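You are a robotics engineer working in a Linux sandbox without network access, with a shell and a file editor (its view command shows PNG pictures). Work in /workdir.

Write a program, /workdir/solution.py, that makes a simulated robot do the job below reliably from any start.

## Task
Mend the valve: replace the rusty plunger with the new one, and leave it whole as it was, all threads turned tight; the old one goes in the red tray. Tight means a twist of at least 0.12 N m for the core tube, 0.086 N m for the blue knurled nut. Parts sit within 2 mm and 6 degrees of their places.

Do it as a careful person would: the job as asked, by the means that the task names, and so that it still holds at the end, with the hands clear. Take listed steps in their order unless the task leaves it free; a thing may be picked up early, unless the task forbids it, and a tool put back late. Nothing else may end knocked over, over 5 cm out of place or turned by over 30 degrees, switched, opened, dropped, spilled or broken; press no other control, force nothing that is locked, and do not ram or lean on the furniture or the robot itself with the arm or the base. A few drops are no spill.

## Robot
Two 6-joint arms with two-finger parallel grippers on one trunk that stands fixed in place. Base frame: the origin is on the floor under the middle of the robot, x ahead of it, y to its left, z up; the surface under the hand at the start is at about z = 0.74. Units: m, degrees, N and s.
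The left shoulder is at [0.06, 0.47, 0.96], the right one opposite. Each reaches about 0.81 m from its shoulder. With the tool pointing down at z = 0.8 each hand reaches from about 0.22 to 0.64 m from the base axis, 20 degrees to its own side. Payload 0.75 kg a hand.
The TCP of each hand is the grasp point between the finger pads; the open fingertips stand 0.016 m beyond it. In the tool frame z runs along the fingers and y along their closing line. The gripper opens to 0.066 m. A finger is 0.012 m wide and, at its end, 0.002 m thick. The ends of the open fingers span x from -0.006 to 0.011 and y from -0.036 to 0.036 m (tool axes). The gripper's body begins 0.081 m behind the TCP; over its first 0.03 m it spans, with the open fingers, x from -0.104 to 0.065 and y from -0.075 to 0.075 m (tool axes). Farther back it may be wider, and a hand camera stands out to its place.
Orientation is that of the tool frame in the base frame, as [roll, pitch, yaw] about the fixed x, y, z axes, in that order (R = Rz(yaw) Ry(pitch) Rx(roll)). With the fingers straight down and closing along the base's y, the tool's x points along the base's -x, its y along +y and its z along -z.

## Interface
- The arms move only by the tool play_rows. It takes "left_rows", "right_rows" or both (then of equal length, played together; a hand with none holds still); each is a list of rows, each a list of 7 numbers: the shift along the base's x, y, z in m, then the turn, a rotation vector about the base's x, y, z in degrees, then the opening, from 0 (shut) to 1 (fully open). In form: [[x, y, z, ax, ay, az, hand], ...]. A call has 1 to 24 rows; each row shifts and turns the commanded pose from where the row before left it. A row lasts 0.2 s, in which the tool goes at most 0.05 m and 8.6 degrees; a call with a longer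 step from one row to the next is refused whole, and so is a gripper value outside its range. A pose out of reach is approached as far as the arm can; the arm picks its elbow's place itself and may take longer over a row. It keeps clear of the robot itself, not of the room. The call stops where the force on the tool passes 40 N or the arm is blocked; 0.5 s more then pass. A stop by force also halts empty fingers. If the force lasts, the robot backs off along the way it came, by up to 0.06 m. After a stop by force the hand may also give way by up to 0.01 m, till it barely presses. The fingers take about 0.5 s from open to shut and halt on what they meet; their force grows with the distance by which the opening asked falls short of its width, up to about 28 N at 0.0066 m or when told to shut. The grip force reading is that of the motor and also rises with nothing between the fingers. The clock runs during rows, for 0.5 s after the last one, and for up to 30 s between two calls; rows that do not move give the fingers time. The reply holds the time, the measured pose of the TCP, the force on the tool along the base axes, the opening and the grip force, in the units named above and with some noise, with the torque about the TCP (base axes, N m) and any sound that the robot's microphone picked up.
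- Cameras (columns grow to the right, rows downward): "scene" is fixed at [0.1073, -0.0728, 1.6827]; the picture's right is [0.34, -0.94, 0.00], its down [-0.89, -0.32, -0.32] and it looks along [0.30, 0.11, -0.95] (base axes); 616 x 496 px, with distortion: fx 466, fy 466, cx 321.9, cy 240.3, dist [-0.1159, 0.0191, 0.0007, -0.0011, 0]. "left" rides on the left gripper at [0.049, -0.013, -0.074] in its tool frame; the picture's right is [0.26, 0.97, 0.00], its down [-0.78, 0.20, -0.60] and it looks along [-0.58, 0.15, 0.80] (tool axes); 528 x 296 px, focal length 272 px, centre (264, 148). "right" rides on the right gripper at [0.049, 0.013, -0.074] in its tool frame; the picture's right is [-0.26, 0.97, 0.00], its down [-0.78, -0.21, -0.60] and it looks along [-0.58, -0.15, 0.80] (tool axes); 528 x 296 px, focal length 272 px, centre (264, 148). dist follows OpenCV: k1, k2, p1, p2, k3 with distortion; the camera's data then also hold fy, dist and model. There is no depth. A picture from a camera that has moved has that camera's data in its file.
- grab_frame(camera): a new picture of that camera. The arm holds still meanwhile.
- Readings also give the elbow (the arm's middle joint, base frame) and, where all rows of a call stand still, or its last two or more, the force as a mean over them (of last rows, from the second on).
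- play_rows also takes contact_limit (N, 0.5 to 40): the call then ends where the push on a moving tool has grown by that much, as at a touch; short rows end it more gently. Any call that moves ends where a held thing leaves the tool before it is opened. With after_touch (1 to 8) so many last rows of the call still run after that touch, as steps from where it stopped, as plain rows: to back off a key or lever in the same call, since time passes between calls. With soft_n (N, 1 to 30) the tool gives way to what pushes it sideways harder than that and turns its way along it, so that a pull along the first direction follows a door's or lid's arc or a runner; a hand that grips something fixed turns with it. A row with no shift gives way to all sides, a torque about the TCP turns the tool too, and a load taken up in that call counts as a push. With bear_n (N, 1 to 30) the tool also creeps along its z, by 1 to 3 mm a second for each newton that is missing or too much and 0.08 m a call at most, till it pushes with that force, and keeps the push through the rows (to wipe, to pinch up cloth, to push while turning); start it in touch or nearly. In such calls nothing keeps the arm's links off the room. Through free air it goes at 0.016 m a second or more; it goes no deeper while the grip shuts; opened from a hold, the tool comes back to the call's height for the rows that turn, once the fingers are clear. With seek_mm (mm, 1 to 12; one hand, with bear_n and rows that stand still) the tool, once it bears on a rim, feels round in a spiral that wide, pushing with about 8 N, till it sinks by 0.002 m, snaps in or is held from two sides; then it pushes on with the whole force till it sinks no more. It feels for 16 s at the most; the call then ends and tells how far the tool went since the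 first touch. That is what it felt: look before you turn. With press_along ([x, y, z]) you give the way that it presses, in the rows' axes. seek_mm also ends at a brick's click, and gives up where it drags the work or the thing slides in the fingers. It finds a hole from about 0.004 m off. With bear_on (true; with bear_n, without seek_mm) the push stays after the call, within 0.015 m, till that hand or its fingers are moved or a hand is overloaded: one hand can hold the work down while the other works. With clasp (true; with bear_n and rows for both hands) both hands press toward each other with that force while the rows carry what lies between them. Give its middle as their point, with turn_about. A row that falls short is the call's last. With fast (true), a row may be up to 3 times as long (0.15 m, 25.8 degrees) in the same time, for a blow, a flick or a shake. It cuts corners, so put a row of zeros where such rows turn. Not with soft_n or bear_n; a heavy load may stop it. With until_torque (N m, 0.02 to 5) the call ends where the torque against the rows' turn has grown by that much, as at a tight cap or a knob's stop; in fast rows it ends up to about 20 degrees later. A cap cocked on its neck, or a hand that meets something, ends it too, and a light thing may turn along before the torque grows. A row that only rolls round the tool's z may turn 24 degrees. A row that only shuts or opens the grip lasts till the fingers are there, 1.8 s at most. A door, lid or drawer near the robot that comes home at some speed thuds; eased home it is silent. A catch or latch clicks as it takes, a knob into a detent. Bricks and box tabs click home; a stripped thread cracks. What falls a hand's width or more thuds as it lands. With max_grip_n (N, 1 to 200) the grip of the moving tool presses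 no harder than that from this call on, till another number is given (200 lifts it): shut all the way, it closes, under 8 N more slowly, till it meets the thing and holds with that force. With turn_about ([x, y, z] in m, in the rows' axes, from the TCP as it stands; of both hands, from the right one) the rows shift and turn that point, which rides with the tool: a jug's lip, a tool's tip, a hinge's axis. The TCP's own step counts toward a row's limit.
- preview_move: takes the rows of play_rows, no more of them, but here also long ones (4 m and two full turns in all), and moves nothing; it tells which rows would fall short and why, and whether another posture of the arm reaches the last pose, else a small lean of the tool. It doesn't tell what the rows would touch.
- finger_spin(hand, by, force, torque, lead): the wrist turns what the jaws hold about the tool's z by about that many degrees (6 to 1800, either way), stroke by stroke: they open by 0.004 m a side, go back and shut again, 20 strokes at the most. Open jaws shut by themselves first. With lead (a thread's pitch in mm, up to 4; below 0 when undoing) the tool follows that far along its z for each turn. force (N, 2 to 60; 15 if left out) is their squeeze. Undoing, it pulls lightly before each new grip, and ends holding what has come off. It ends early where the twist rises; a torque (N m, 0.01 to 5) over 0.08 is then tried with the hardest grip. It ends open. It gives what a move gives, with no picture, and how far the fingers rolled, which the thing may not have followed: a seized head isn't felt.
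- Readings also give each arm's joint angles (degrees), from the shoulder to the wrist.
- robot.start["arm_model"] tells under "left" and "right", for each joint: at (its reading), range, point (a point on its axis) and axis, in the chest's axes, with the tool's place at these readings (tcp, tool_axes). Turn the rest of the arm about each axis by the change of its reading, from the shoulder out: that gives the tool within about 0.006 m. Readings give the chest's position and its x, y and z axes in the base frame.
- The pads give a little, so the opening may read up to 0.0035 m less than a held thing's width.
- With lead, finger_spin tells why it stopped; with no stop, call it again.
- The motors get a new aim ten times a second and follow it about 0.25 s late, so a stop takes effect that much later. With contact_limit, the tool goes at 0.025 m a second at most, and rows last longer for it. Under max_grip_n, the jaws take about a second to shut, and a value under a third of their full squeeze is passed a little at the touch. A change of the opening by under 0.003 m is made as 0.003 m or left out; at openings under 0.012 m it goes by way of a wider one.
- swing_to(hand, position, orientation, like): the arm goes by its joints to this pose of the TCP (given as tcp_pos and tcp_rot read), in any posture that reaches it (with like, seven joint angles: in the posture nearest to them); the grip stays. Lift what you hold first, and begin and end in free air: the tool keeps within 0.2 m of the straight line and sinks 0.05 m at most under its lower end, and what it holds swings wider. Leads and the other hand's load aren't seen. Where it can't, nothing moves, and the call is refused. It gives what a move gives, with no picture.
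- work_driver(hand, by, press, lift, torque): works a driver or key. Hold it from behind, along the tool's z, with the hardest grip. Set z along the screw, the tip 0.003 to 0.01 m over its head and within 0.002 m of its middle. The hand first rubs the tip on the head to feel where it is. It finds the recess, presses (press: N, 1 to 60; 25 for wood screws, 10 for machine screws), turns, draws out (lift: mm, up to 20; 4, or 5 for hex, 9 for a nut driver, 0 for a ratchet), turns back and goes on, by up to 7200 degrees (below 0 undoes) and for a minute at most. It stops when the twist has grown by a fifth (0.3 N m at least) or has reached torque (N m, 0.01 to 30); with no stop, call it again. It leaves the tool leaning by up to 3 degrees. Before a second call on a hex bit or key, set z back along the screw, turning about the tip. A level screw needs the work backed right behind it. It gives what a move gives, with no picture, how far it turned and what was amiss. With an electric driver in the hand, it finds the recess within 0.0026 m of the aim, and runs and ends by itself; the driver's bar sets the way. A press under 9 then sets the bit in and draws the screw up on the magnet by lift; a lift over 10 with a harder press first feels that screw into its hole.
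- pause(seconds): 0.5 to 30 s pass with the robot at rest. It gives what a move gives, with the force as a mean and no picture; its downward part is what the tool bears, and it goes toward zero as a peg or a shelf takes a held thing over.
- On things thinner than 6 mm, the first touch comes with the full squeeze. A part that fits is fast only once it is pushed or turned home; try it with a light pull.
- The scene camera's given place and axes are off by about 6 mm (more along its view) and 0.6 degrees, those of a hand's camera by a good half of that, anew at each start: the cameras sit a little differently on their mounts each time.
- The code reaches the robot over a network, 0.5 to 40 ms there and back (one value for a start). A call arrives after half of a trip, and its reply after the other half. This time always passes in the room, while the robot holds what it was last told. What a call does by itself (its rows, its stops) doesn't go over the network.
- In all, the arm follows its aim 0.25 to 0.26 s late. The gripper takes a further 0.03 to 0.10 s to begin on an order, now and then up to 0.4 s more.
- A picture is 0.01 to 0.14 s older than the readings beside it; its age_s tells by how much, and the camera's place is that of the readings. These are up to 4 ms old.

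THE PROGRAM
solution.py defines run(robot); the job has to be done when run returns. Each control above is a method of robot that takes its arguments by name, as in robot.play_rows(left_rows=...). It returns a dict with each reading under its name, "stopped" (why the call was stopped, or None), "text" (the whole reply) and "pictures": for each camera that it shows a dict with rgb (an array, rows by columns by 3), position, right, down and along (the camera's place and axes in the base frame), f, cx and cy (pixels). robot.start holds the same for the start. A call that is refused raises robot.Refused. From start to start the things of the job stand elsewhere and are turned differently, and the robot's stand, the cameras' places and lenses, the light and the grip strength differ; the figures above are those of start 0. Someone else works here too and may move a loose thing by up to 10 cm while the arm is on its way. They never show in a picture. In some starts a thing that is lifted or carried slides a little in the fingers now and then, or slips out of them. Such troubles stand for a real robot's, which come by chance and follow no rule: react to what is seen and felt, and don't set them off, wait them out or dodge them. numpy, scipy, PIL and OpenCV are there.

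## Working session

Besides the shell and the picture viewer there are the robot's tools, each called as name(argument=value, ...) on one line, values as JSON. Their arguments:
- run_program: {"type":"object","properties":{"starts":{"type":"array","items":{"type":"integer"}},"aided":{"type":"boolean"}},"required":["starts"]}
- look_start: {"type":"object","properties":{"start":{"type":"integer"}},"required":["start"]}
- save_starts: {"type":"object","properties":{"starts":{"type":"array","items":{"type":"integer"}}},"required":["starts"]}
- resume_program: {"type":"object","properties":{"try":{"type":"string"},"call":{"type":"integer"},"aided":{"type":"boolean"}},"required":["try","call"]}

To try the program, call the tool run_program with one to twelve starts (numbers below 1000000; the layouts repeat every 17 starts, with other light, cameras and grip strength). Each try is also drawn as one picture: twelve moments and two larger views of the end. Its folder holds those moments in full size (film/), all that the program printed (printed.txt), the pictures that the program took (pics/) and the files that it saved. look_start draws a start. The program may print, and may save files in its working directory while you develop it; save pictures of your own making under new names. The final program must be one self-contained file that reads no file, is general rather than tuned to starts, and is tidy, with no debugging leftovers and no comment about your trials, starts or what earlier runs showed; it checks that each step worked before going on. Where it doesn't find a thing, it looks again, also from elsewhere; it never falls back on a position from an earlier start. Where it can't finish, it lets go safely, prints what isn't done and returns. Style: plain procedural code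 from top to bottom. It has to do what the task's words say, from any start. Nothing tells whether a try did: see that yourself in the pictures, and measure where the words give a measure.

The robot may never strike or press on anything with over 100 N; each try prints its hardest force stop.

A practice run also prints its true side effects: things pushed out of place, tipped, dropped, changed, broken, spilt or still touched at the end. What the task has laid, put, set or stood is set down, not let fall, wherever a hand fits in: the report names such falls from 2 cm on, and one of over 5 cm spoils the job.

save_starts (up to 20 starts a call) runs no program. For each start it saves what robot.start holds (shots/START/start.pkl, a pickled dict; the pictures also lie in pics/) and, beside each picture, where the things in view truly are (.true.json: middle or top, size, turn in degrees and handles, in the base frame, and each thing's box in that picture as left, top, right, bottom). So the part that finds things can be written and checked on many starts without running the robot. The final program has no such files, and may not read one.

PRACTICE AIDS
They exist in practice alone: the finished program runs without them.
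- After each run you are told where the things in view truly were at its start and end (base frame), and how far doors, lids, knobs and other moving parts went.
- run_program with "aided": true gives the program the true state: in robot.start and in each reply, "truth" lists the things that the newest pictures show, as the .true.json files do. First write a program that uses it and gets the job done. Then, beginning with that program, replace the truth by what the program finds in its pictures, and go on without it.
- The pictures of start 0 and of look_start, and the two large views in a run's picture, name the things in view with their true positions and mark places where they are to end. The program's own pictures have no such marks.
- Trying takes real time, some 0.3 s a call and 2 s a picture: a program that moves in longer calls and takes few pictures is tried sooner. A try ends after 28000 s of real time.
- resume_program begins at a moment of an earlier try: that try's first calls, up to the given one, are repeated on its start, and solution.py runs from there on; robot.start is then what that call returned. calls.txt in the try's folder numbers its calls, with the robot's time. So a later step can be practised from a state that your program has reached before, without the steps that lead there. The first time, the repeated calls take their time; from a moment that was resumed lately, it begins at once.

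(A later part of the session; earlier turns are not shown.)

```bash
cd /workdir && cat src/40_bench.py
```

```text
# ---------------------------------------------------------------- what is known of the bench

CELL = 5 * MM


def new_thing(name, solids, colour, **more):
    """A loose thing.

    `colour` tells its pixels by their redness, blueness and lightness against the table's. `period` is the turn about
    its axis after which it looks the same again, and `rests` are the turns, in degrees, with which it can lie still.
    """
    corners = np.concatenate([solid.corners for solid in solids] + [np.zeros((1, 3))])
    thing = SimpleNamespace(name=name, solids=solids, colour=colour, corners=corners, height=corners[:, 2].max(),
                            period=0, rests=[0 * X], seat=None, seated=False, perched=False, pose=None,
                            last_seen=None)
    vars(thing).update(more)
    return thing


def new_part(name, solids, colour, seat, entry, guided, slack, tip, **more):
    """A part of the valve.

    In mm: the height of its seat; how far above that it first meets the valve, from where a bore guides it, and from
    where it finds its own way; and how high up the fingertips take it.
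    """
    usual = dict(seat=pose(Z * seat * MM), entry=entry * MM, guided=guided * MM, slack=slack * MM, tip=tip * MM,
                 rests=[0 * X, 90 * Y], squeeze=200, thread=None, spin=0.0, seated=True, fitted=False)
    return new_thing(name, solids, colour, **{**usual, **more})


def new_thread(length, width, tip, twist):
    """In mm: its length, and the width and height of the grip that turns it. The twist to reach, in N m."""
    return SimpleNamespace(length=length * MM, width=width * MM, tip=tip * MM, twist=twist, out=0.0, idle=[0.08])


def new_job(robot):
    def reddish(red, blue, light):
        return (red > 0.18) & (blue < 0)

    def steel(red, blue, light):
        return (red < 0.22) & (abs(blue) < 0.2)

    job = SimpleNamespace(
        arm=new_arm(robot, "left"), valve=None, held=None, hold=None,
        snags=[],  # poses that the hand has failed to get to
        nut=new_part("nut", NUT, lambda red, blue, light: blue > 0.1, 113.5, 10.5, 0, 11.3, 3,
                     rests=[0 * X, 90 * Y, 180 * Y], thread=new_thread(9, 28, 3.3, 0.14)),
        coil=new_part("coil", COIL, lambda red, blue, light: light < -0.4, 74, 50, 35, 16, 9,
                      period=360 * DEG, rests=[0 * X, -90 * Y, 180 * Y, 90 * X, -90 * X]),
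        tube=new_part("core tube", TUBE, lambda red, blue, light: blue < 0.15, 56, 41, 21, 10, 28,
                      period=60 * DEG, rests=[0 * X, 103.6 * Y], thread=new_thread(4.3, 36, 9, 0.3)),
        spring=new_part("spring", SPRING, reddish, 80, 8, 4, 4, 4.5, squeeze=10),
        old=new_part("rusty plunger", PLUNGER, reddish, 42, 16, 10, 7, 24),
        new=new_part("new plunger", PLUNGER, steel, 42, 16, 10, 7, 24, seated=False,
                     rests=[0 * X, 90 * Y, 180 * Y]),
        tray=new_thing("red tray", TRAY, lambda red, blue, light: red > 0.3, period=180 * DEG),
        holder=new_thing("plunger holder", HOLDER, steel, period=90 * DEG))
    job.things = [job.nut, job.coil, job.tube, job.spring, job.old, job.new, job.tray, job.holder]
    return job


def table(job):
    return job.valve[2, 3]


def middle(thing, frame):
    return place(frame, Z * thing.height / 2)


def upright(frame):
    return frame[2, 2] > 0.94


def outward(job, point):
    """The heading from the shoulder to a point."""
    return heading(point - job.arm.points[1])


def seat_of(thing, valve):
    """Where a part sits in a valve, as far as it is turned and screwed on."""
    out = np.clip(thing.thread.out, 0, thing.thread.length) if thing.thread else 0
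    return valve @ thing.seat @ pose(Z * out, Z * thing.spin)


def whereabouts(job, thing):
    return seat_of(thing, job.valve) if thing.seated else thing.pose


def standing_about(job, but=None):
    """The solids of the valve's body and of all things that rest at known places, but one."""
    things = [thing for thing in job.things if thing is not but and whereabouts(job, thing) is not None]
    return moved(BODY, job.valve) + [solid for thing in things for solid in moved(thing.solids, whereabouts(job, thing))]


def view_for(job, thing, view):
    """The view, with all that may hide the thing as its blockers."""
    view.blockers, view.glint = view.fingers + standing_about(job, thing), None
    if job.held is not None and job.held is not thing:
        view.blockers += moved(job.held.solids, view.tool @ job.hold)
    return view


def distance_to(solids, points):
    """At least how far points are from the nearest of some solids; inside one, below zero."""
    return np.min([(points @ solid.planes[:, :3].T + solid.planes[:, 3]).max(-1) for solid in solids], axis=0)


def within(frame, point, half_size):
    """Whether a point is over a rectangle, in mm, round a thing's middle."""
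    return frame is not None and np.all(abs(place(inverse(frame), point)[:2]) < np.array(half_size) * MM)


def floor_under(job, point):
    """The height of what a thing would rest on there: the valve's plate, the tray, the holder or the table."""
    if within(job.valve, point, [70, 40]):
        return table(job) + 7.5 * MM
    return table(job) + 4 * MM * (within(job.tray.pose, point, [47, 35]) or within(job.holder.pose, point, [24, 24]))


def table_like(job, colour):
    """Where colours are the table's; in shadow it is darker and greener."""
    red, blue, light = np.moveaxis(colour[..., :3] - job.table_colour, -1, 0)
    return (red < 0.04) & (red > -0.18) & (abs(blue) < 0.06) & (light > -0.9)


def map_table(job, views):
    """Work out from the views which cells round the valve are bare table."""
    steps = np.arange(-0.45, 0.45, CELL)
    job.cells = job.valve[:3, 3] + np.stack(np.meshgrid(steps, steps, [0], indexing="ij"), -1)[:, :, 0]
    near = np.linalg.norm(job.cells - job.valve[:3, 3], axis=2) < 0.15
    seen, shown = [], []
    for view in views:
        pixels = project(view, job.cells)
        covered = silhouette(view, view_for(job, None, view).blockers, 3).astype(np.float32)
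        seen.append(in_picture(view, pixels) & (sample(covered, pixels) == 0))
        shown.append(sample(colours(view), pixels))
    seen, shown = np.array(seen), np.array(shown)
    job.table_colour = np.median(shown[seen & near], axis=0)[:3]
    bare = (seen & table_like(job, shown)).sum(0) > 0.35 * seen.sum(0)
    bare |= distance_to(standing_about(job), job.cells + Z * 4 * MM) < 10 * MM
    labels = cv2.connectedComponents(cv2.morphologyEx(bare.astype(np.uint8), cv2.MORPH_OPEN, np.ones((7, 7))))[1]
    job.bare = labels == np.bincount(labels[near & (labels > 0)]).argmax()
    clutter = ~job.bare & (job.cells[..., 0] > PLATFORM.corners[:, 0].max() + 0.03)
    job.into_clutter = spread_from(clutter) - spread_from(~clutter)


def spread_from(mask):
    """How far each cell of a mask is from its edge."""
    return cv2.distanceTransform(mask.astype(np.uint8), cv2.DIST_L2, 5) * CELL


def at_cells(job, values, points):
    index = np.round((points[..., :2] - job.cells[0, 0, :2]) / CELL).astype(int).clip(0, len(values) - 1)
    return values[index[..., 0], index[..., 1]]


def box_points(*spans, spacing=13):
    """Points throughout a box. Its spans and their spacing are in mm."""
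    steps = [np.linspace(low, high, int(np.ceil((high - low) / spacing)) + 1) for low, high in spans]
    return np.stack(np.meshgrid(*steps), -1).reshape(-1, 3) * MM


FINGER = np.concatenate([box_points((max(-1.4 - 0.35 * up, -24), min(8.6 + 0.25 * up, 28)), (0, min(2 + 0.4 * up, 25)),
                                    (16 - up, 16 - up)) for up in (0, 6, 14, 24, 34, 44, 54, 65, 77)])
GRIPPER = np.r_[box_points((-24, 28), (-76, 76), (-99, -73)),  # the fingers' rail
                box_points((-105, -40), (-25, 25), (-131, -92)),  # the block behind it
                box_points((40, 65), (-24, 0), (-92, -72)),  # the camera
                [[*corner * MM, z * MM] for corner in polygon(90, 12) for z in range(-230, -140, 20)]]  # the wrist


def hand_points(opening):
    """Points of the fingers, the gripper's body and the wrist, in the tool's frame."""
    left = FINGER + Y * opening / 2
    return np.r_[left, left * [1, -1, 1], GRIPPER]


def crowding(job, tool, local, but=None):
    """How badly points of the hand lack room at a pose: 0 with ample room, 1 where one touches something.

    Whatever isn't bare table is taken as a hill that rises steeply from its edge.
    """
    points, wanted = place(tool, local), 4 * MM + 0.18 * (16 * MM - local[:, 2]).clip(0, 0.1)
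    height = points[:, 2] - table(job)
    hill = np.maximum(np.maximum(height - 0.02, 0) / 2.5 - at_cells(job, job.into_clutter, points), height - 0.3)
    room = np.minimum(distance_to(standing_about(job, but) + [PLATFORM], points), hill)
    return max(np.max(1 - np.minimum(room, 2 * height) / wanted), 0)


def awkwardness(job, tool, local, but=None, wrist=0.0):
    """The cost of a pose of the hand; over 4 it is out of the question. `wrist` is the last joint's preferred angle."""
    arm = job.arm
    joints, miss = posture(arm, tool)
    to_limits = np.minimum(joints - arm.limits[:, 0], arm.limits[:, 1] - joints)[[0, 1, 3, 4, 5]].min()
    snags = sum(np.linalg.norm(step_between(snag, tool) * np.repeat([1, 0.04], 3)) < 0.015 for snag in job.snags)
    return (7 * crowding(job, tool, local, but) ** 2 + 200 * (max(stretch(arm, tool) - REACH, 0) + miss) + 3 * snags
            + 20 * max(10 * DEG - to_limits, 0) + 8 * max(30 * DEG - joints[4], 0) + 0.3 * abs(joints[5] - wrist))


def free_spots(job):
    """Places on the table with room for a part and the hand, the best first and well apart."""
    from_valve = np.linalg.norm(job.cells - job.valve[:3, 3], axis=2)
    from_shoulder = np.linalg.norm((job.cells - job.arm.points[1])[..., :2], axis=2)
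    room = np.min([spread_from(job.bare) - 0.01, distance_to(standing_about(job), job.cells + Z * 4 * MM) - 0.01,
                   from_valve - 0.085, job.cells[..., 0] - PLATFORM.corners[:, 0].max() - 0.04,
                   0.6 - from_shoulder, from_shoulder - 0.22], axis=0)
    merit, spots = np.minimum(room, 0.05) + 0.3 * np.minimum(spread_from(job.bare), 0.1) - 0.1 * from_valve, []
    for _ in range(6):
        spots.append(job.cells[np.unravel_index(merit.argmax(), merit.shape)])
        merit[np.linalg.norm(job.cells - spots[-1], axis=2) < 0.05] = -1
    return spots


# ---------------------------------------------------------------- getting about

def load_points(job):
    """Points on the outside of the hand and of what it holds."""
    if job.held is None:
        return hand_points(FULL_OPENING)
    return np.r_[hand_points(job.arm.opening), place(job.hold, job.held.corners)]


def above(job, tool, height):
    """The pose, raised if need be till the hand and its load are at a height."""
    return shifted(tool, Z * max(height - place(tool, load_points(job))[:, 2].min(), 0))


def aloft(job, tool):
    """The pose, raised till the hand and its load pass over everything."""
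    tops = [solid.corners[:, 2].max() for solid in standing_about(job)]
    return above(job, tool, max(table(job) + 0.07, *tops) + 0.018)


def travel(job, tool):
    """Go up, across and down to a pose."""
    for stop in (aloft(job, job.arm.tool), aloft(job, tool), tool):
        if np.linalg.norm(step_between(job.arm.tool, stop)) > 3 * MM:
            move(job.arm, stop)


def view_from(job, tool):
    """A view from a pose, with empty fingers wide open."""
    if job.held is None and job.arm.grip < 1:
        travel(job, aloft(job, job.arm.tool))
        set_jaws(job.arm, FULL_OPENING)
    travel(job, tool)
    return look(job.arm)


def viewpoints(job, point, distance, count, but=None):
    """Poses with room for the hand from which the camera sees a point, from well different sides."""
    arm, yaws = job.arm, np.arange(-150, 151, 30) * DEG
    tools = [eyeing(arm, point, outward(job, point) + yaw, distance) for yaw in yaws]
    costs = np.array([awkwardness(job, tool, load_points(job)) + 2 * hidden(
        point[None], (tool @ arm.mount)[:3, 3], standing_about(job, but), 0)[0] for tool in tools])
    chosen = []
    while len(chosen) < count and costs.min() < 4:
        chosen.append(costs.argmin())
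        costs += 1.5 * np.exp(-(wrapped(yaws - yaws[chosen[-1]]) / (60 * DEG)) ** 2)
        costs[chosen[-1]] = np.inf
    return [tools[k] for k in sorted(chosen)]


def vantage(job, tool, point, but=None):
    """A pose from which the camera sees a point: the given one, drawn back a little if need be, or else another."""
    for back in (0, 0.03, 0.06):
        drawn = in_reach(job.arm, shifted(tool, level(heading(tool[:3, 0])) * back), reach=FULL_REACH)
        camera = drawn @ job.arm.mount
        _, down, along = place(inverse(camera), point)
        if down > -0.47 * along and not hidden(point[None], camera[:3, 3], standing_about(job, but), 0)[0]:
            return drawn
    return (viewpoints(job, point, 0.2, 1, but) + [tool])[0]
```

```bash
cd /workdir && cat src/50_finding.py
```

```text
# ---------------------------------------------------------------- finding things

ON_FLOOR = [4 * MM, 4 * MM, 0.6 * MM, 0.3 * DEG, 0.3 * DEG, 12 * DEG]
PERCHED = [4 * MM] * 3 + [12 * DEG] * 3
IN_VALVE = [0.4 * MM, 0.4 * MM, 1.5 * MM, 0.5 * DEG, 0.5 * DEG, 5 * DEG]


def unexplained(job, view):
    """The pixels that show neither the table, the valve's plate, the tray nor anything known; and the known ones."""
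    colour = colours(view)
    red, blue, _ = np.moveaxis(colour[..., :3] - job.table_colour, 2, 0)
    known = silhouette(view, [solid for solid in view.blockers if not solid.backdrop], 3)
    known |= silhouette(view, view.fingers, 6)
    backdrops = silhouette(view, [solid for solid in view.blockers if solid.backdrop]).astype(np.uint8)
    known |= cv2.morphologyEx(backdrops, cv2.MORPH_GRADIENT, np.ones((7, 7))) > 0
    plain = table_like(job, colour) & (abs(colour[..., 3]) < 0.11)
    plain = np.where(backdrops, (red > 0.3) & (blue > -0.25 * red), plain)
    plain = np.where(silhouette(view, moved(PLATE, job.valve)), blue > 0.1, plain)
    return ~plain & ~known, known


def sifted(job, thing, view):
    """The view for finding a loose thing, with its pixels that are known, unexplained, and of those like the thing."""
    view.odd, view.known = unexplained(job, view_for(job, thing, view))
    coloured = thing.colour(*np.moveaxis(colours(view)[..., :3] - job.table_colour, 2, 0))
    view.alike = view.odd & coloured
    if thing.perched:  # against the valve, its colour is all there is to go by
        view.odd, view.known, view.alike = np.zeros_like(coloured), silhouette(view, view.fingers, 6), coloured
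        valve_view(job, view)
    elif thing is job.new:
        view.glint = np.where(view.known, 0.5, view.alike)
    return view


def grounded(job, thing, turn, point):
    """The pose in which a thing, turned so, rests with its middle over a point."""
    floor = table(job) if thing.seat is None else floor_under(job, point)
    return shifted(turn, np.r_[(point - middle(thing, turn))[:2], floor - place(turn, thing.corners)[:, 2].min()])


def attitudes(thing):
    """For each way in which a thing can rest, its poses with all headings that look different."""
    rests = [pose(turn=rest * DEG) for rest in thing.rests]
    periods = [max(thing.period, 0.1) if abs(rest[2, 2]) > 0.9 else 2 * np.pi for rest in rests]
    return [[pose(turn=Z * yaw) @ rest for yaw in np.arange(0, period, 15 * DEG)]
            for rest, period in zip(rests, periods)]


def either_way(thing, frame):
    """The pose and, if the thing lies, the pose with its ends the other way round."""
    turned = pose(middle(thing, frame), Z * np.pi) @ pose(-middle(thing, frame)) @ frame
    return [frame] if abs(frame[2, 2]) > 0.9 else [frame, turned]


def stands_out(thing, frame, views):
    """How well a thing's outline at a pose is filled with its colour and set off from what is round it (up to 1)."""
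    solids, sums = moved(thing.solids, frame), np.zeros(4)
    for view in views:
        inside = silhouette(view, solids) & ~view.known
        ring = silhouette(view, solids, 9) & ~silhouette(view, solids, 4) & ~view.known
        sums += [view.alike[inside].sum(), inside.sum(), view.odd[ring].sum(), ring.sum()]
    return sums[0] / (sums[1] + 60) - sums[2] / (sums[3] + 1)


def leads(job, thing, views):
    """Poses at which the views seem to show a thing, the likeliest first."""
    views, size = [sifted(job, thing, view) for view in views], np.ptp(thing.corners, axis=0)
    near_table, results = spread_from(~job.bare) < max(size) / 2 + 0.015, []
    for view in views:
        for area, pixel in patches(view.alike, 7):
            point = on_plane(view, pixel, table(job) + min(size) / 2)
            scale = view.focal / np.linalg.norm(point - view.camera[:3, 3])
            share = area / scale ** 2 / np.prod(np.sort(size)[1:])
            if not (0.08 < share < 2.2 and scale > 600 and at_cells(job, near_table, point)):
                continue
            for turns in attitudes(thing):
                guesses = [grounded(job, thing, turn, point) for turn in turns]
                frame = match(view, thing.solids, guesses, int((max(size) / 3 + 0.01) * scale), ON_FLOOR).pose
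                centre = middle(thing, frame)
                height = middle(thing, grounded(job, thing, frame, centre))[2]
                frame = shifted(frame, on_plane(view, project(view, centre), height) - centre)
                found = max((fit(views, thing.solids, guess, ON_FLOOR, 3) for guess in either_way(thing, frame)),
                            key=lambda found: found.score)
                found.merit = found.score * stands_out(thing, found.pose, views)
                if thing is job.nut and found.pose[2, 2] < -0.9:  # only a faint ring tells its underside from its top
                    found.merit *= 1.15
                if distance_to(standing_about(job, thing), middle(thing, found.pose)) > 3 * MM:
                    results.append(found)
    distinct = []
    for found in sorted(results, key=lambda found: -found.merit):
        if all(np.linalg.norm(middle(thing, found.pose) - middle(thing, other.pose)) > 0.03 for other in distinct):
            distinct.append(found)
    return distinct


def seen_at(job, thing, view, frame, reach):
    """The pose of a thing if the view shows it within some pixels of where it is expected, else None."""
    found = match(sifted(job, thing, view), thing.solids, [frame], reach, ON_FLOOR)
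    found.merit = found.score * stands_out(thing, found.pose, [view])
    return found.pose if convincing(found) else None


def convincing(found):
    return found.score > 0.3 and found.merit > 0.1


def examine(job, thing, point):
    """Look closely at a point from several sides. Gives whether the thing is there."""
    views = [view_from(job, tool) for tool in viewpoints(job, point, 0.19, 3)]
    for found in leads(job, thing, views)[:1]:
        if convincing(found):
            thing.pose = thing.last_seen = found.pose
            return True
    return False


def recognise(job, thing, views):
    """Follow up the likeliest leads of some views. Gives whether the thing was found."""
    return any(lead.merit > 0.06 and examine(job, thing, middle(thing, lead.pose))
               for lead in leads(job, thing, views)[:2])


def hunt(job, thing):
    """Search for a thing where it was last seen, round the valve and on it, then farther out.

    Gives whether it was found.
    """
    def found_round(points):
        return any(recognise(job, thing, [view_from(job, tool) for tool in viewpoints(job, point, 0.3, 4)])
                   for point in points)

    centre = job.valve[:3, 3]
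    ring = [centre + level(angle) * 0.22 for angle in np.arange(0, 360, 60) * DEG]
    places = [] if thing.last_seen is None else [np.r_[thing.last_seen[:2, 3], table(job)]]
    return (found_round(places + [centre])
            or bool(places) and thing.seat is not None and (in_valve(job, thing) or on_valve(job, thing))
            or found_round(point for point in ring if at_cells(job, job.bare, point)))


def valve_model(job):
    """The valve with the coil and nut if they are on it, without the coil's connector."""
    parts = ((job.coil, COIL[:1]), (job.nut, NUT if job.nut.thread.out < 0.5 * MM else []))
    return BODY + [solid for part, solids in parts if part.seated for solid in stacked(solids, seat_of(part, pose()))]


def valve_view(job, view):
    """The view, with all that may hide the valve as its blockers."""
    blockers = view_for(job, None, view).blockers
    view.blockers = view.fingers + blockers[len(view.fingers) + len(BODY):]
    return view


def valve_in(job, view):
    """The valve's pose as this view shows it, which takes out what is left of the arm's errors hereabouts."""
    found = fit([valve_view(job, view)], valve_model(job), job.valve, [1.5 * MM] * 2 + [0.4 * MM] + [0.15 * DEG] * 3)
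    return found.pose if found.score > 0.4 else job.valve


def match_seated(job, part, view, valve):
    """Fit a part at its seat, turned any way, and note how it is turned. Gives whether it is there."""
    seat = seat_of(part, valve)
    guesses = [seat @ pose(turn=Z * spin) for spin in np.arange(0, max(part.period, 0.1), 6 * DEG)]
    found = match(view_for(job, part, view), part.solids, guesses, 1, IN_VALVE)
    there = found.score > 0.42 and np.linalg.norm(found.pose[:3, 3] - seat[:3, 3]) < 3 * MM
    if there:
        part.spin = heading((inverse(valve @ part.seat) @ found.pose)[:3, 0])
    return there


def in_valve(job, part):
    """Look whether a part sits in the valve."""
    for tool in viewpoints(job, middle(part, seat_of(part, job.valve)), 0.16, 2, part):
        view = view_from(job, tool)
        if match_seated(job, part, view, valve_in(job, view)):
            part.seated = True
            return True
    return False


def perch(part, views, top):
    """The pose, level or aslant, at which the views seem to show a part near the valve's top."""
    turns = [pose(turn=Z * yaw * DEG) @ pose(turn=Y * tilt * DEG)
             for tilt in (15, 40, 68, 90, 112) for yaw in range(0, 360, 15)]
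    guesses = search_jointly(views, part.solids, [shifted(turn, top - middle(part, turn)) for turn in turns],
                             box_points((-26, 26), (-26, 26), (-3, 15), spacing=1.5))
    fits = [fit(views, part.solids, guess, PERCHED) for _, guess in guesses[:10]]
    for found in fits:
        found.merit = found.score * stands_out(part, found.pose, views)
    return max(fits, key=lambda found: found.merit + found.score)


def on_valve(job, part):
    """Look whether a part has come to rest on top of the valve."""
    top = job.valve[:3, 3] + Z * (121 if job.coil.seated else 69) * MM
    part.perched = True
    views = [sifted(job, part, view_from(job, tool)) for tool in viewpoints(job, top, 0.18, 3)]
    found = perch(part, views, top)
    part.perched = found.score > 0.4 and found.merit > 0.2
    if part.perched:
        part.pose = part.last_seen = found.pose
    return part.perched


def lose(thing, frame):
    thing.pose, thing.seated, thing.perched, thing.fitted, thing.last_seen = None, False, False, False, frame


def confirm(job, part):
    if not in_valve(job, part):
        lose(part, seat_of(part, job.valve))
        raise Setback(f"the {part.name} isn't in its place")


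def locate(job, thing):
    """Find a thing whose place isn't known. A part that was last seen over the valve may have dropped back in."""
    if whereabouts(job, thing) is None:
        over_valve = thing.last_seen is not None and within(job.valve, thing.last_seen[:3, 3], [40, 40])
        if not (thing.seat is not None and over_valve and in_valve(job, thing) or hunt(job, thing)):
            if thing is job.spring and job.tube.pose is not None:  # it may have come up inside the core tube
                thing.last_seen = job.tube.pose
                shift(job, job.tube)
            raise Setback(f"the {thing.name} is nowhere to be seen")


# ---------------------------------------------------------------- the first look round

def spot_valve(job, view):
    """The best fit of the valve to the brass-coloured patches of a view, or None."""
    red, blue, light = np.moveaxis(colours(view)[..., :3], 2, 0)
    fits = []
    for _, pixel in patches((red - blue > 0.35) & (red < 0.4) & (blue < -0.2) & (light > np.log(60)), 7)[:4]:
        there = on_plane(view, pixel, TABLE + 0.04) - Z * 0.04
        guesses = [pose(there, Z * yaw) for yaw in np.arange(0, 180, 10) * DEG]
        fits.append(match(view, valve_model(job), guesses, 22, [0.02] * 3 + [0.08] * 3))
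    return max((found for found in fits if found.count > 100), key=lambda found: found.score, default=None)


def study_valve(job, guess):
    """Look at the valve from all round, and calibrate the arm on it. Gives the views, or None if it isn't there."""
    arm, views, sightings = job.arm, [], []
    job.valve = pose([*guess[:2, 3], TABLE], Z * heading(guess[:3, 0]))
    for yaw, distance in ((0, 0.33), (0, 0.25), (60, 0.21), (110, 0.2), (-55, 0.19), (-105, 0.2), (5, 0.17)):
        centre = job.valve[:3, 3] + Z * 0.06
        views.append(view_from(job, eyeing(arm, centre, outward(job, centre) + yaw * DEG, distance)))
        guesses = [job.valve @ pose(turn=Z * turn * DEG) for turn in (-4, 0, 4)]
        found = match(views[-1], valve_model(job), guesses, 40, [0.01] * 3 + [0.06] * 3, False)
        if found.score > 0.46 and found.count > 150:
            sightings.append(sighting(views[-1], found))
            job.valve = calibrate(arm, sightings, job.valve)
        elif len(views) - len(sightings) > min(len(sightings), 2):
            return None
    return [placed(arm, view) for view in views]


def find_valve(job):
    """Scan the table from high up till the valve is found. Gives views of it."""
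    arm = job.arm
    for bearing, radius in ((-45, 0.36), (-20, 0.36), (-70, 0.36), (-35, 0.28), (-55, 0.45), (5, 0.33)):
        move(arm, pointing([*(arm.points[1] + level(bearing * DEG) * radius)[:2], TABLE + 0.32], bearing * DEG))
        view = look(arm)
        if arm.fingers_mount is None:
            find_mount(arm, view)
        found = spot_valve(job, view)
        if arm.fingers_mount is not None and found is not None and found.score > 0.42:
            views = study_valve(job, found.pose)
            if views is not None:
                return views
    raise Setback("the valve is nowhere to be seen")


def survey(job):
    """Find the valve, the way its coil faces, the free table and the things on it."""
    views = find_valve(job)
    seats = [pose(job.coil.seat[:3, 3], Z * quarter * np.pi / 2) for quarter in range(4)]
    views = [view_for(job, job.coil, view) for view in views]
    job.coil.seat = max(seats, key=lambda seat: fit(views, COIL, job.valve @ seat, [0.5 * MM] * 3 + [DEG] * 3).score)
    centre = job.valve[:3, 3] + Z * 0.22
    views += [view_from(job, in_reach(job.arm, pointing(centre, outward(job, centre) + yaw)))
              for yaw in np.arange(-150, 151, 60) * DEG]
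    map_table(job, views)
    for thing in (job.tray, job.holder):
        for found in leads(job, thing, views)[:1]:
            if found.merit > 0.25:
                thing.pose = thing.last_seen = found.pose
    map_table(job, views)
    locate(job, job.tray)
    if not recognise(job, job.new, views):
        locate(job, job.new)
    map_table(job, views)
```

```bash
cd /workdir && cat src/60_handling.py
```

```text
# ---------------------------------------------------------------- taking and placing

PAD = np.array([3.6, 0, 12.5]) * MM  # the middle of the finger pads near their ends, in the tool's frame
LEANS = [0, 10, -10, 20, -20, 30, -30, 38, -38, 45, -45, 50, -50]  # in degrees
SLIGHT_LEANS = [0, 6, -6]  # enough to help a stretched arm
WOUND = 160 * DEG  # the last joint's angle at either end of a turning stroke


def holding(part, lean):
    """A part's pose in the tool when the fingers take it with a lean against its axis."""
    pad = PAD * [0, 1, 1] if part.thread and not lean else PAD  # a part that is to be turned goes on the tool's axis
    return pose(pad, Y * (np.pi + lean)) @ pose(-Z * (part.tip + 3.5 * MM + 2.5 * MM * abs(np.sin(lean))))


def jaws_for(width):
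    return min(width * 1.25 + 9 * MM, FULL_OPENING)


def span(job, part, hold):
    """How wide a part is between the fingers with a hold. The core tube is held by its barrel."""
    return np.ptp(place(hold, part.solids[0].corners if part is job.tube else part.corners)[:, 1])


def all_round(point, turn=np.eye(3)):
    """Poses at a point with every heading."""
    return [pose(point, Z * yaw) @ pose(turn=turn) for yaw in np.arange(0, 360, 15) * DEG]


def resting(job, part, spots, turn):
    return [grounded(job, part, frame, spot) for spot in spots for frame in all_round(spot, turn)]


def tilt_of(frame):
    return np.degrees(np.arccos(frame[2, 2].clip(-1, 1)))


def plain_leans(frame):
    """The leans with which a part is taken from above and set down again as it is."""
    return LEANS if upright(frame) else [side * (tilt_of(frame) + lean) for lean in LEANS[:7] for side in (1, -1)]


def tipping_leans(frame, changes=(0, -5, 5, -10, 10)):
    """The leans with which a part is taken to be set down a quarter turn nearer upright.

    Near the table, the hand can lean by some 40 degrees toward its block and by 50 toward its camera.
    """
    return [lean + change for change in changes for lean in (tilt_of(frame) - 40, 50 - tilt_of(frame))]


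def sides(job, part, frame):
    """The turns of a part in the hand that bring sides of it between the fingers which they can get at."""
    spins = [pose(turn=Z * spin * DEG) for spin in range(0, 360, 15 if upright(frame) and part is not job.coil else 180)]
    if abs(frame[2, 1]) > 0.9:  # it lies on one of its usual sides, so it is taken by its ends
        centre = pose(Z * part.height / 2)
        return [spin @ centre @ pose(turn=np.array([Y, Z, X])) @ inverse(centre) for spin in spins]
    return spins


def crosswise(job, part, frame):
    """The turns of a part in the hand, at right angles to the usual ones, for one that rests alongside something."""
    quarter = pose(Z * (part.tip + 6 * MM), (Z if abs(frame[2, 2]) > 0.9 else X) * np.pi / 2)
    return [quarter @ pose(-Z * part.height / 2) @ side for side in sides(job, part, frame)]


def grip_cost(job, part, hold, frame, wrist=0.0):
    """How awkward it is to take or leave a part at a pose with a hold, the fingertips kept just off the table."""
    tool, points = frame @ inverse(hold), hand_points(jaws_for(span(job, part, hold)))
    too_deep = np.clip(table(job) + 2 * MM - place(tool, points)[:, 2].min(), 0, 4 * MM)
    return awkwardness(job, shifted(tool, Z * too_deep), points, part, wrist)


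def best_place(job, part, hold, frames, wrist=0.0, later=()):
    """Of the poses at which a part may be put, the one that best suits its hold and one of some later ones.

    Gives its cost and the pose.
    """
    costs = [grip_cost(job, part, hold, frame, wrist)
             + 0.6 * min(min((grip_cost(job, part, other, frame) for other in later), default=0), 7) for frame in frames]
    return min(costs), frames[np.argmin(costs)]


def best_hold(job, part, goals, leans, wrist=0.0, turns=sides):
    """The hold that suits both where a part is and where it is to go: its cost and the hold."""
    frame, others, best = whereabouts(job, part), standing_about(job, part), (np.inf, None)

    def cost_of_taking(hold):
        eye = (shifted(frame @ inverse(hold), Z * 0.03) @ job.arm.mount)[:3, 3]
        unseen = hidden(place(frame, Z * part.height * np.c_[[0.5, 0.75, 1]]), eye, others, 0).mean()
        return grip_cost(job, part, hold, frame) + 2 * unseen * (not part.seated)

    for lean in np.array(leans) * DEG:
        leaning = (0.6 + 2 * abs(np.sin(lean))) * (upright(frame) and lean != 0)
        if leaning < best[0] - 0.3:
            holds = [holding(part, lean) @ side for side in turns(job, part, frame)]
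            for cost, hold in sorted(((cost_of_taking(hold), hold) for hold in holds), key=lambda pair: pair[0])[:2]:
                if cost + leaning < best[0]:
                    cost += leaning + best_place(job, part, hold, goals, wrist)[0]
                    best = (cost, hold) if cost < best[0] else best
    return best


def plain_hold(job, part, spots):
    """The best hold for taking a part to one of some spots, the way up that it is: its cost and the hold."""
    frame = whereabouts(job, part)
    goals = resting(job, part, spots, frame[:3, :3])
    usual = best_hold(job, part, goals, plain_leans(frame))
    if usual[0] < 3 or part is job.tube or part.perched or upright(frame) and part is not job.coil:
        return usual
    return min(usual, best_hold(job, part, goals, plain_leans(frame), turns=crosswise), key=lambda pair: pair[0])


def tipping_hold(job, part, spots):
    """The best hold for tipping a part a step toward upright at one of some spots: its cost and the hold.

    Where several poses of the part look the same, it is given the one that suits best.
    """
    flipped, options = part.pose[2, 2] < -0.9, []
    if flipped and not part.period:
        part.pose = best_place(job, part, holding(part, 140 * DEG), all_round(part.pose[:3, 3], part.pose[:3, :3]))[1]
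    goals = resting(job, part, spots, part.rests[1] * DEG * (flipped or abs(part.pose[2, 1]) > 0.9))
    for frame in either_way(part, part.pose) if part is job.spring else [part.pose]:
        part.pose = frame
        options.append((*best_hold(job, part, goals, tipping_leans(frame)), frame))
    cost, hold, part.pose = min(options, key=lambda option: option[0])
    return cost, hold


def sighted(job, thing, view, reach):
    """The pose in a view of a thing that is to be taken or filled."""
    if thing.seated:
        return seat_of(thing, valve_in(job, view))
    frame = seen_at(job, thing, view, thing.pose, reach)
    if frame is None:
        lose(thing, thing.pose)
        raise Setback(f"the {thing.name} is not where it was")
    thing.pose = thing.last_seen = frame
    return frame


def shut_on(job, part, width):
    """Shut the jaws, and give whether they hold something of a width."""
    set_jaws(job.arm, 0, max_grip_n=part.squeeze)
    set_jaws(job.arm, 0)
    return width - 3.2 * MM < job.arm.opening < width + 1.5 * MM


def lift(job, part, hold, start):
    """Draw a part that the fingers have taken with a hold straight up from where the hand was at the start."""
    arm, seated = job.arm, part.seated
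    lose(part, arm.tool @ hold)
    job.held, job.hold = part, shifted(hold, -Y * middle(part, hold)[1])
    if part.thread:
        part.thread.out = part.thread.length
    if seated:
        draw_up(arm, start, hold[:3, 3], part.entry + 4 * MM)
    else:
        move(arm, shifted(arm.tool, Z * 12 * MM), speed=6 * MM)


def grasp(job, part, hold):
    """Shut the fingers on a part, looking at it on the way down. Gives the hold as it has turned out."""
    arm, frame, width = job.arm, whereabouts(job, part), span(job, part, hold)
    if not part.seated:
        over = vantage(job, aloft(job, frame @ inverse(hold)), middle(part, frame), part)
        frame = sighted(job, part, view_from(job, over), 15)
    travel(job, aloft(job, frame @ inverse(hold)))
    set_jaws(arm, jaws_for(width))
    move(arm, above(job, frame @ inverse(hold), place(frame, part.corners)[:, 2].max() + 10 * MM), still=2)
    frame = sighted(job, part, look(arm), 8)
    tool = above(job, frame @ inverse(hold), place(frame, part.corners)[:, 2].min() + 1.5 * MM)
    tool = in_reach(arm, tool, PAD, FULL_REACH)
    if lower(arm, tool, PAD) > 4 * MM:
        lose(part, frame)
        job.snags.append(tool)
        raise Setback(f"the fingers met something on their way down to the {part.name}")
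    settle(arm, tool, PAD, within=0.8 * MM, height=1.8 * MM, tries=4)
    if not shut_on(job, part, width):
        lose(part, frame)
        job.snags.append(tool)
        raise Setback(f"the fingers missed the {part.name}")
    actual = inverse(arm.tool) @ frame
    hold = nudged(hold, step_between(hold, actual) * np.eye(6)[4])  # the pads square the part, but for its lean
    return shifted(hold, middle(part, actual) - middle(part, hold))


def take(job, part, hold):
    hold = grasp(job, part, hold)
    lift(job, part, hold, job.arm.tool)


def check_hold(job, view):
    """Find how the held part sits in the fingers now: it may have slid or swivelled between the pads."""
    part, spread = job.held, [1.2 * MM, 0.3 * MM, 1.2 * MM, 0.2 * DEG, 1.0 * DEG, 0.1 * DEG]
    local = SimpleNamespace(**{**vars(view), "camera": job.arm.mount, "blockers": moved(fingers(view.opening), pose())})
    if part is job.spring:
        local.image, local.maps = filled_red(view.image), None
    down = -view.tool[2, :3]

    def merit(score, hold):
        change = step_between(job.hold, hold)
        slide = middle(part, hold) - middle(part, job.hold)
        return score - 0.3 * np.linalg.norm(change[3:]) - 5 * np.linalg.norm(slide) - 10 * np.linalg.norm(
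            np.cross(slide, down))

    swivelled = [pose(PAD + down * slide, Y * turn) @ pose(-PAD) @ job.hold
                 for turn in np.arange(-40, 41, 8) * DEG for slide in np.arange(-4, 17, 4) * MM]
    guesses = sorted(search(local, part.solids, swivelled, 6), key=lambda guess: -merit(*guess))[:4]
    fits = [fit([local], part.solids, shifted(guess, -Y * middle(part, guess)[1]), spread)
            for guess in [job.hold] + [guess for _, guess in guesses]]
    found = max(fits, key=lambda found: merit(found.score, found.pose))
    if found.score > 0.22:
        job.hold = found.pose
    return found.score > 0.22


def hover(job, frame):
    """Carry the held part to where the camera sees a pose that it is to have, and look how it is held. Gives the view."""
    view = view_from(job, vantage(job, aloft(job, frame @ inverse(job.hold)), middle(job.held, frame)))
    check_hold(job, view)
    return view


def release(job):
    """Open the fingers and take them up clear of the part."""
    arm = job.arm
    let_go(arm, jaws_for(arm.opening))
    job.held = None
    move(arm, shifted(arm.tool, Z * 0.02), speed=7 * MM)


def put_down(job, frame):
    """Lower the held part to a pose until it rests there, let go, and see that it has stayed."""
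    arm, part = job.arm, job.held
    tool = frame @ inverse(job.hold)
    travel(job, shifted(tool, Z * 0.028))
    gap = lower(arm, shifted(tool, -Z * 7 * MM), job.hold[:3, 3], careful=12 * MM, press=3.5)
    if gap > 15 * MM:
        job.snags.append(tool)
        raise Setback(f"the {part.name} met something on its way down")
    part.pose = grounded(job, part, arm.tool @ job.hold, middle(part, arm.tool @ job.hold))
    release(job)
    move(arm, above(job, arm.tool, place(part.pose, part.corners)[:, 2].max() + 10 * MM), still=2)
    sighted(job, part, look(arm), 8)


def is_clear(job, frame):
    """Carry the held part over a pose, and look whether the table round it is bare."""
    view = view_for(job, None, hover(job, frame))
    disc = silhouette(view, moved([prism(polygon(56), 0, 1)], pose([*middle(job.held, frame)[:2], table(job)])))
    return unexplained(job, view)[0][disc].sum() < 0.08 * disc.sum()


def placings(job, spots, for_good=False):
    """Poses for the held part at some spots, as near upright as its hold allows and handy to take again; best first."""
    part, choices = job.held, [(np.inf, None)]
    for order, rest in enumerate(part.rests):
        turn = pose(turn=rest * DEG)
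        if upright(turn):
            later = [holding(part, 0) @ pose(turn=Z * np.arctan2(*job.hold[1, :2]) * (part is not job.coil))]
        else:
            later = [holding(part, lean * DEG) @ side for lean in tipping_leans(turn, [0])
                     for side in sides(job, part, turn)]
        for rank, spot in enumerate(spots if choices[0][0] > 4 * order else []):
            cost, frame = best_place(job, part, job.hold, resting(job, part, [spot], rest * DEG),
                                     later=[] if for_good else later)
            choices.append((cost + 0.15 * rank + 4 * order, frame))
        choices.sort(key=lambda choice: choice[0])
    return [frame for cost, frame in choices if cost < choices[0][0] + 2.5]


def park(job):
    """Set the held part down on a free spot."""
    frames = placings(job, free_spots(job))
    put_down(job, next((frame for frame in frames if is_clear(job, frame)), frames[0]))


def shift(job, part):
    """Move a part that is awkward to take to a free spot, or a neighbour that hems it in.

    A part that isn't upright is tipped a step toward that, if there is room.
    """
    spots = free_spots(job)
    cost, hold = (np.inf, None) if upright(part.pose) else tipping_hold(job, part, spots)
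    if cost > 4.5:
        cost, hold = plain_hold(job, part, spots[:3])
    if cost > 4.5:
        neighbours = [other for other in (job.nut, job.coil, job.tube, job.spring, job.new)
                      if other.pose is not None and not other.seated
                      and 0 < np.linalg.norm(middle(other, other.pose) - middle(part, part.pose)) < 0.06]
        options = [(cost, hold, part)] + [(*plain_hold(job, other, spots[:3]), other) for other in neighbours]
        cost, hold, part = min(options, key=lambda option: option[0])
    take(job, part, hold)
    park(job)
    if not examine(job, part, middle(part, part.pose)):
        lose(part, part.pose)
        raise Setback(f"the {part.name} hasn't stayed where it was put")


def fetch(job, part, goals, leans, wrist=0.0):
    """Pick a part up with a hold that suits its goal, shifting it first where that needs it."""
    for shifts in range(5):
        if upright(whereabouts(job, part)):
            cost, hold = best_hold(job, part, goals, leans, wrist)
            if part.seated or grip_cost(job, part, hold, part.pose) < 2.2 or shifts and cost < 6:
                return take(job, part, hold)
        shift(job, part)
    raise Setback(f"the {part.name} can't be taken the right way")


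def seats_for(job, part):
    """The poses that a part may have in the valve."""
    seat = job.valve @ part.seat
    return [seat] if part is job.coil else all_round(seat[:3, 3])


def askew(job):
    """Whether the held part has slid too far out of the hold that it was taken with to be fitted."""
    part, tilt = job.held, np.arccos(-job.hold[2, 2])
    if part.thread:
        return tilt > 5 * DEG or abs(middle(part, job.hold)[0]) > 2.5 * MM
    return tilt > 12 * DEG


def insert(job):
    """Lower the held part into the valve as far as it goes without turning."""
    arm, part = job.arm, job.held
    frame = best_place(job, part, job.hold, seats_for(job, part), WOUND if part.thread else 0)[1]
    seen = check_hold(job, view_from(job, aloft(job, frame @ inverse(job.hold))))
    for aside in [0 * X] + [level(angle) * 1.3 * MM for angle in np.array([0, 180, 90, 270]) * DEG]:
        over = shifted(frame @ inverse(job.hold), Z * (part.entry + 9 * MM))
        move(arm, in_reach(arm, over, reach=FULL_REACH), still=2)
        view = look(arm)
        if not (check_hold(job, view) or seen) or askew(job):
            raise Setback(f"the {part.name} has slid in the fingers")
        there = shifted(valve_in(job, view) @ inverse(job.valve) @ frame, aside)
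        bottom = job.hold[:3, 3]
        gap = lower(arm, in_reach(arm, there @ inverse(job.hold), bottom, FULL_REACH), bottom,
                    careful=part.entry + 2 * MM, guided=part.guided, press=5)
        if gap < part.slack:
            job.held, part.seated, part.spin = None, True, heading((inverse(job.valve @ part.seat) @ frame)[:3, 0])
            return
        draw_up(arm, arm.tool, bottom, part.entry + 4 * MM - gap)
    raise Setback(f"the {part.name} doesn't go in")


def square_coil(job):
    """Turn the coil on the tube to face the way it did at first."""
    coil, seat = job.coil, job.valve @ job.coil.seat
    hold = grasp(job, coil, best_hold(job, coil, [seat], [0])[1])
    there = job.arm.tool @ hold @ pose(turn=-Z * coil.spin)
    settle(job.arm, there @ inverse(hold), within=2 * MM, height=2 * MM, tries=3)
    nudge(job.arm, job.arm.aim + wrist_swing(job.arm, there @ inverse(hold), PAD, sideways=False))
    release(job)
```

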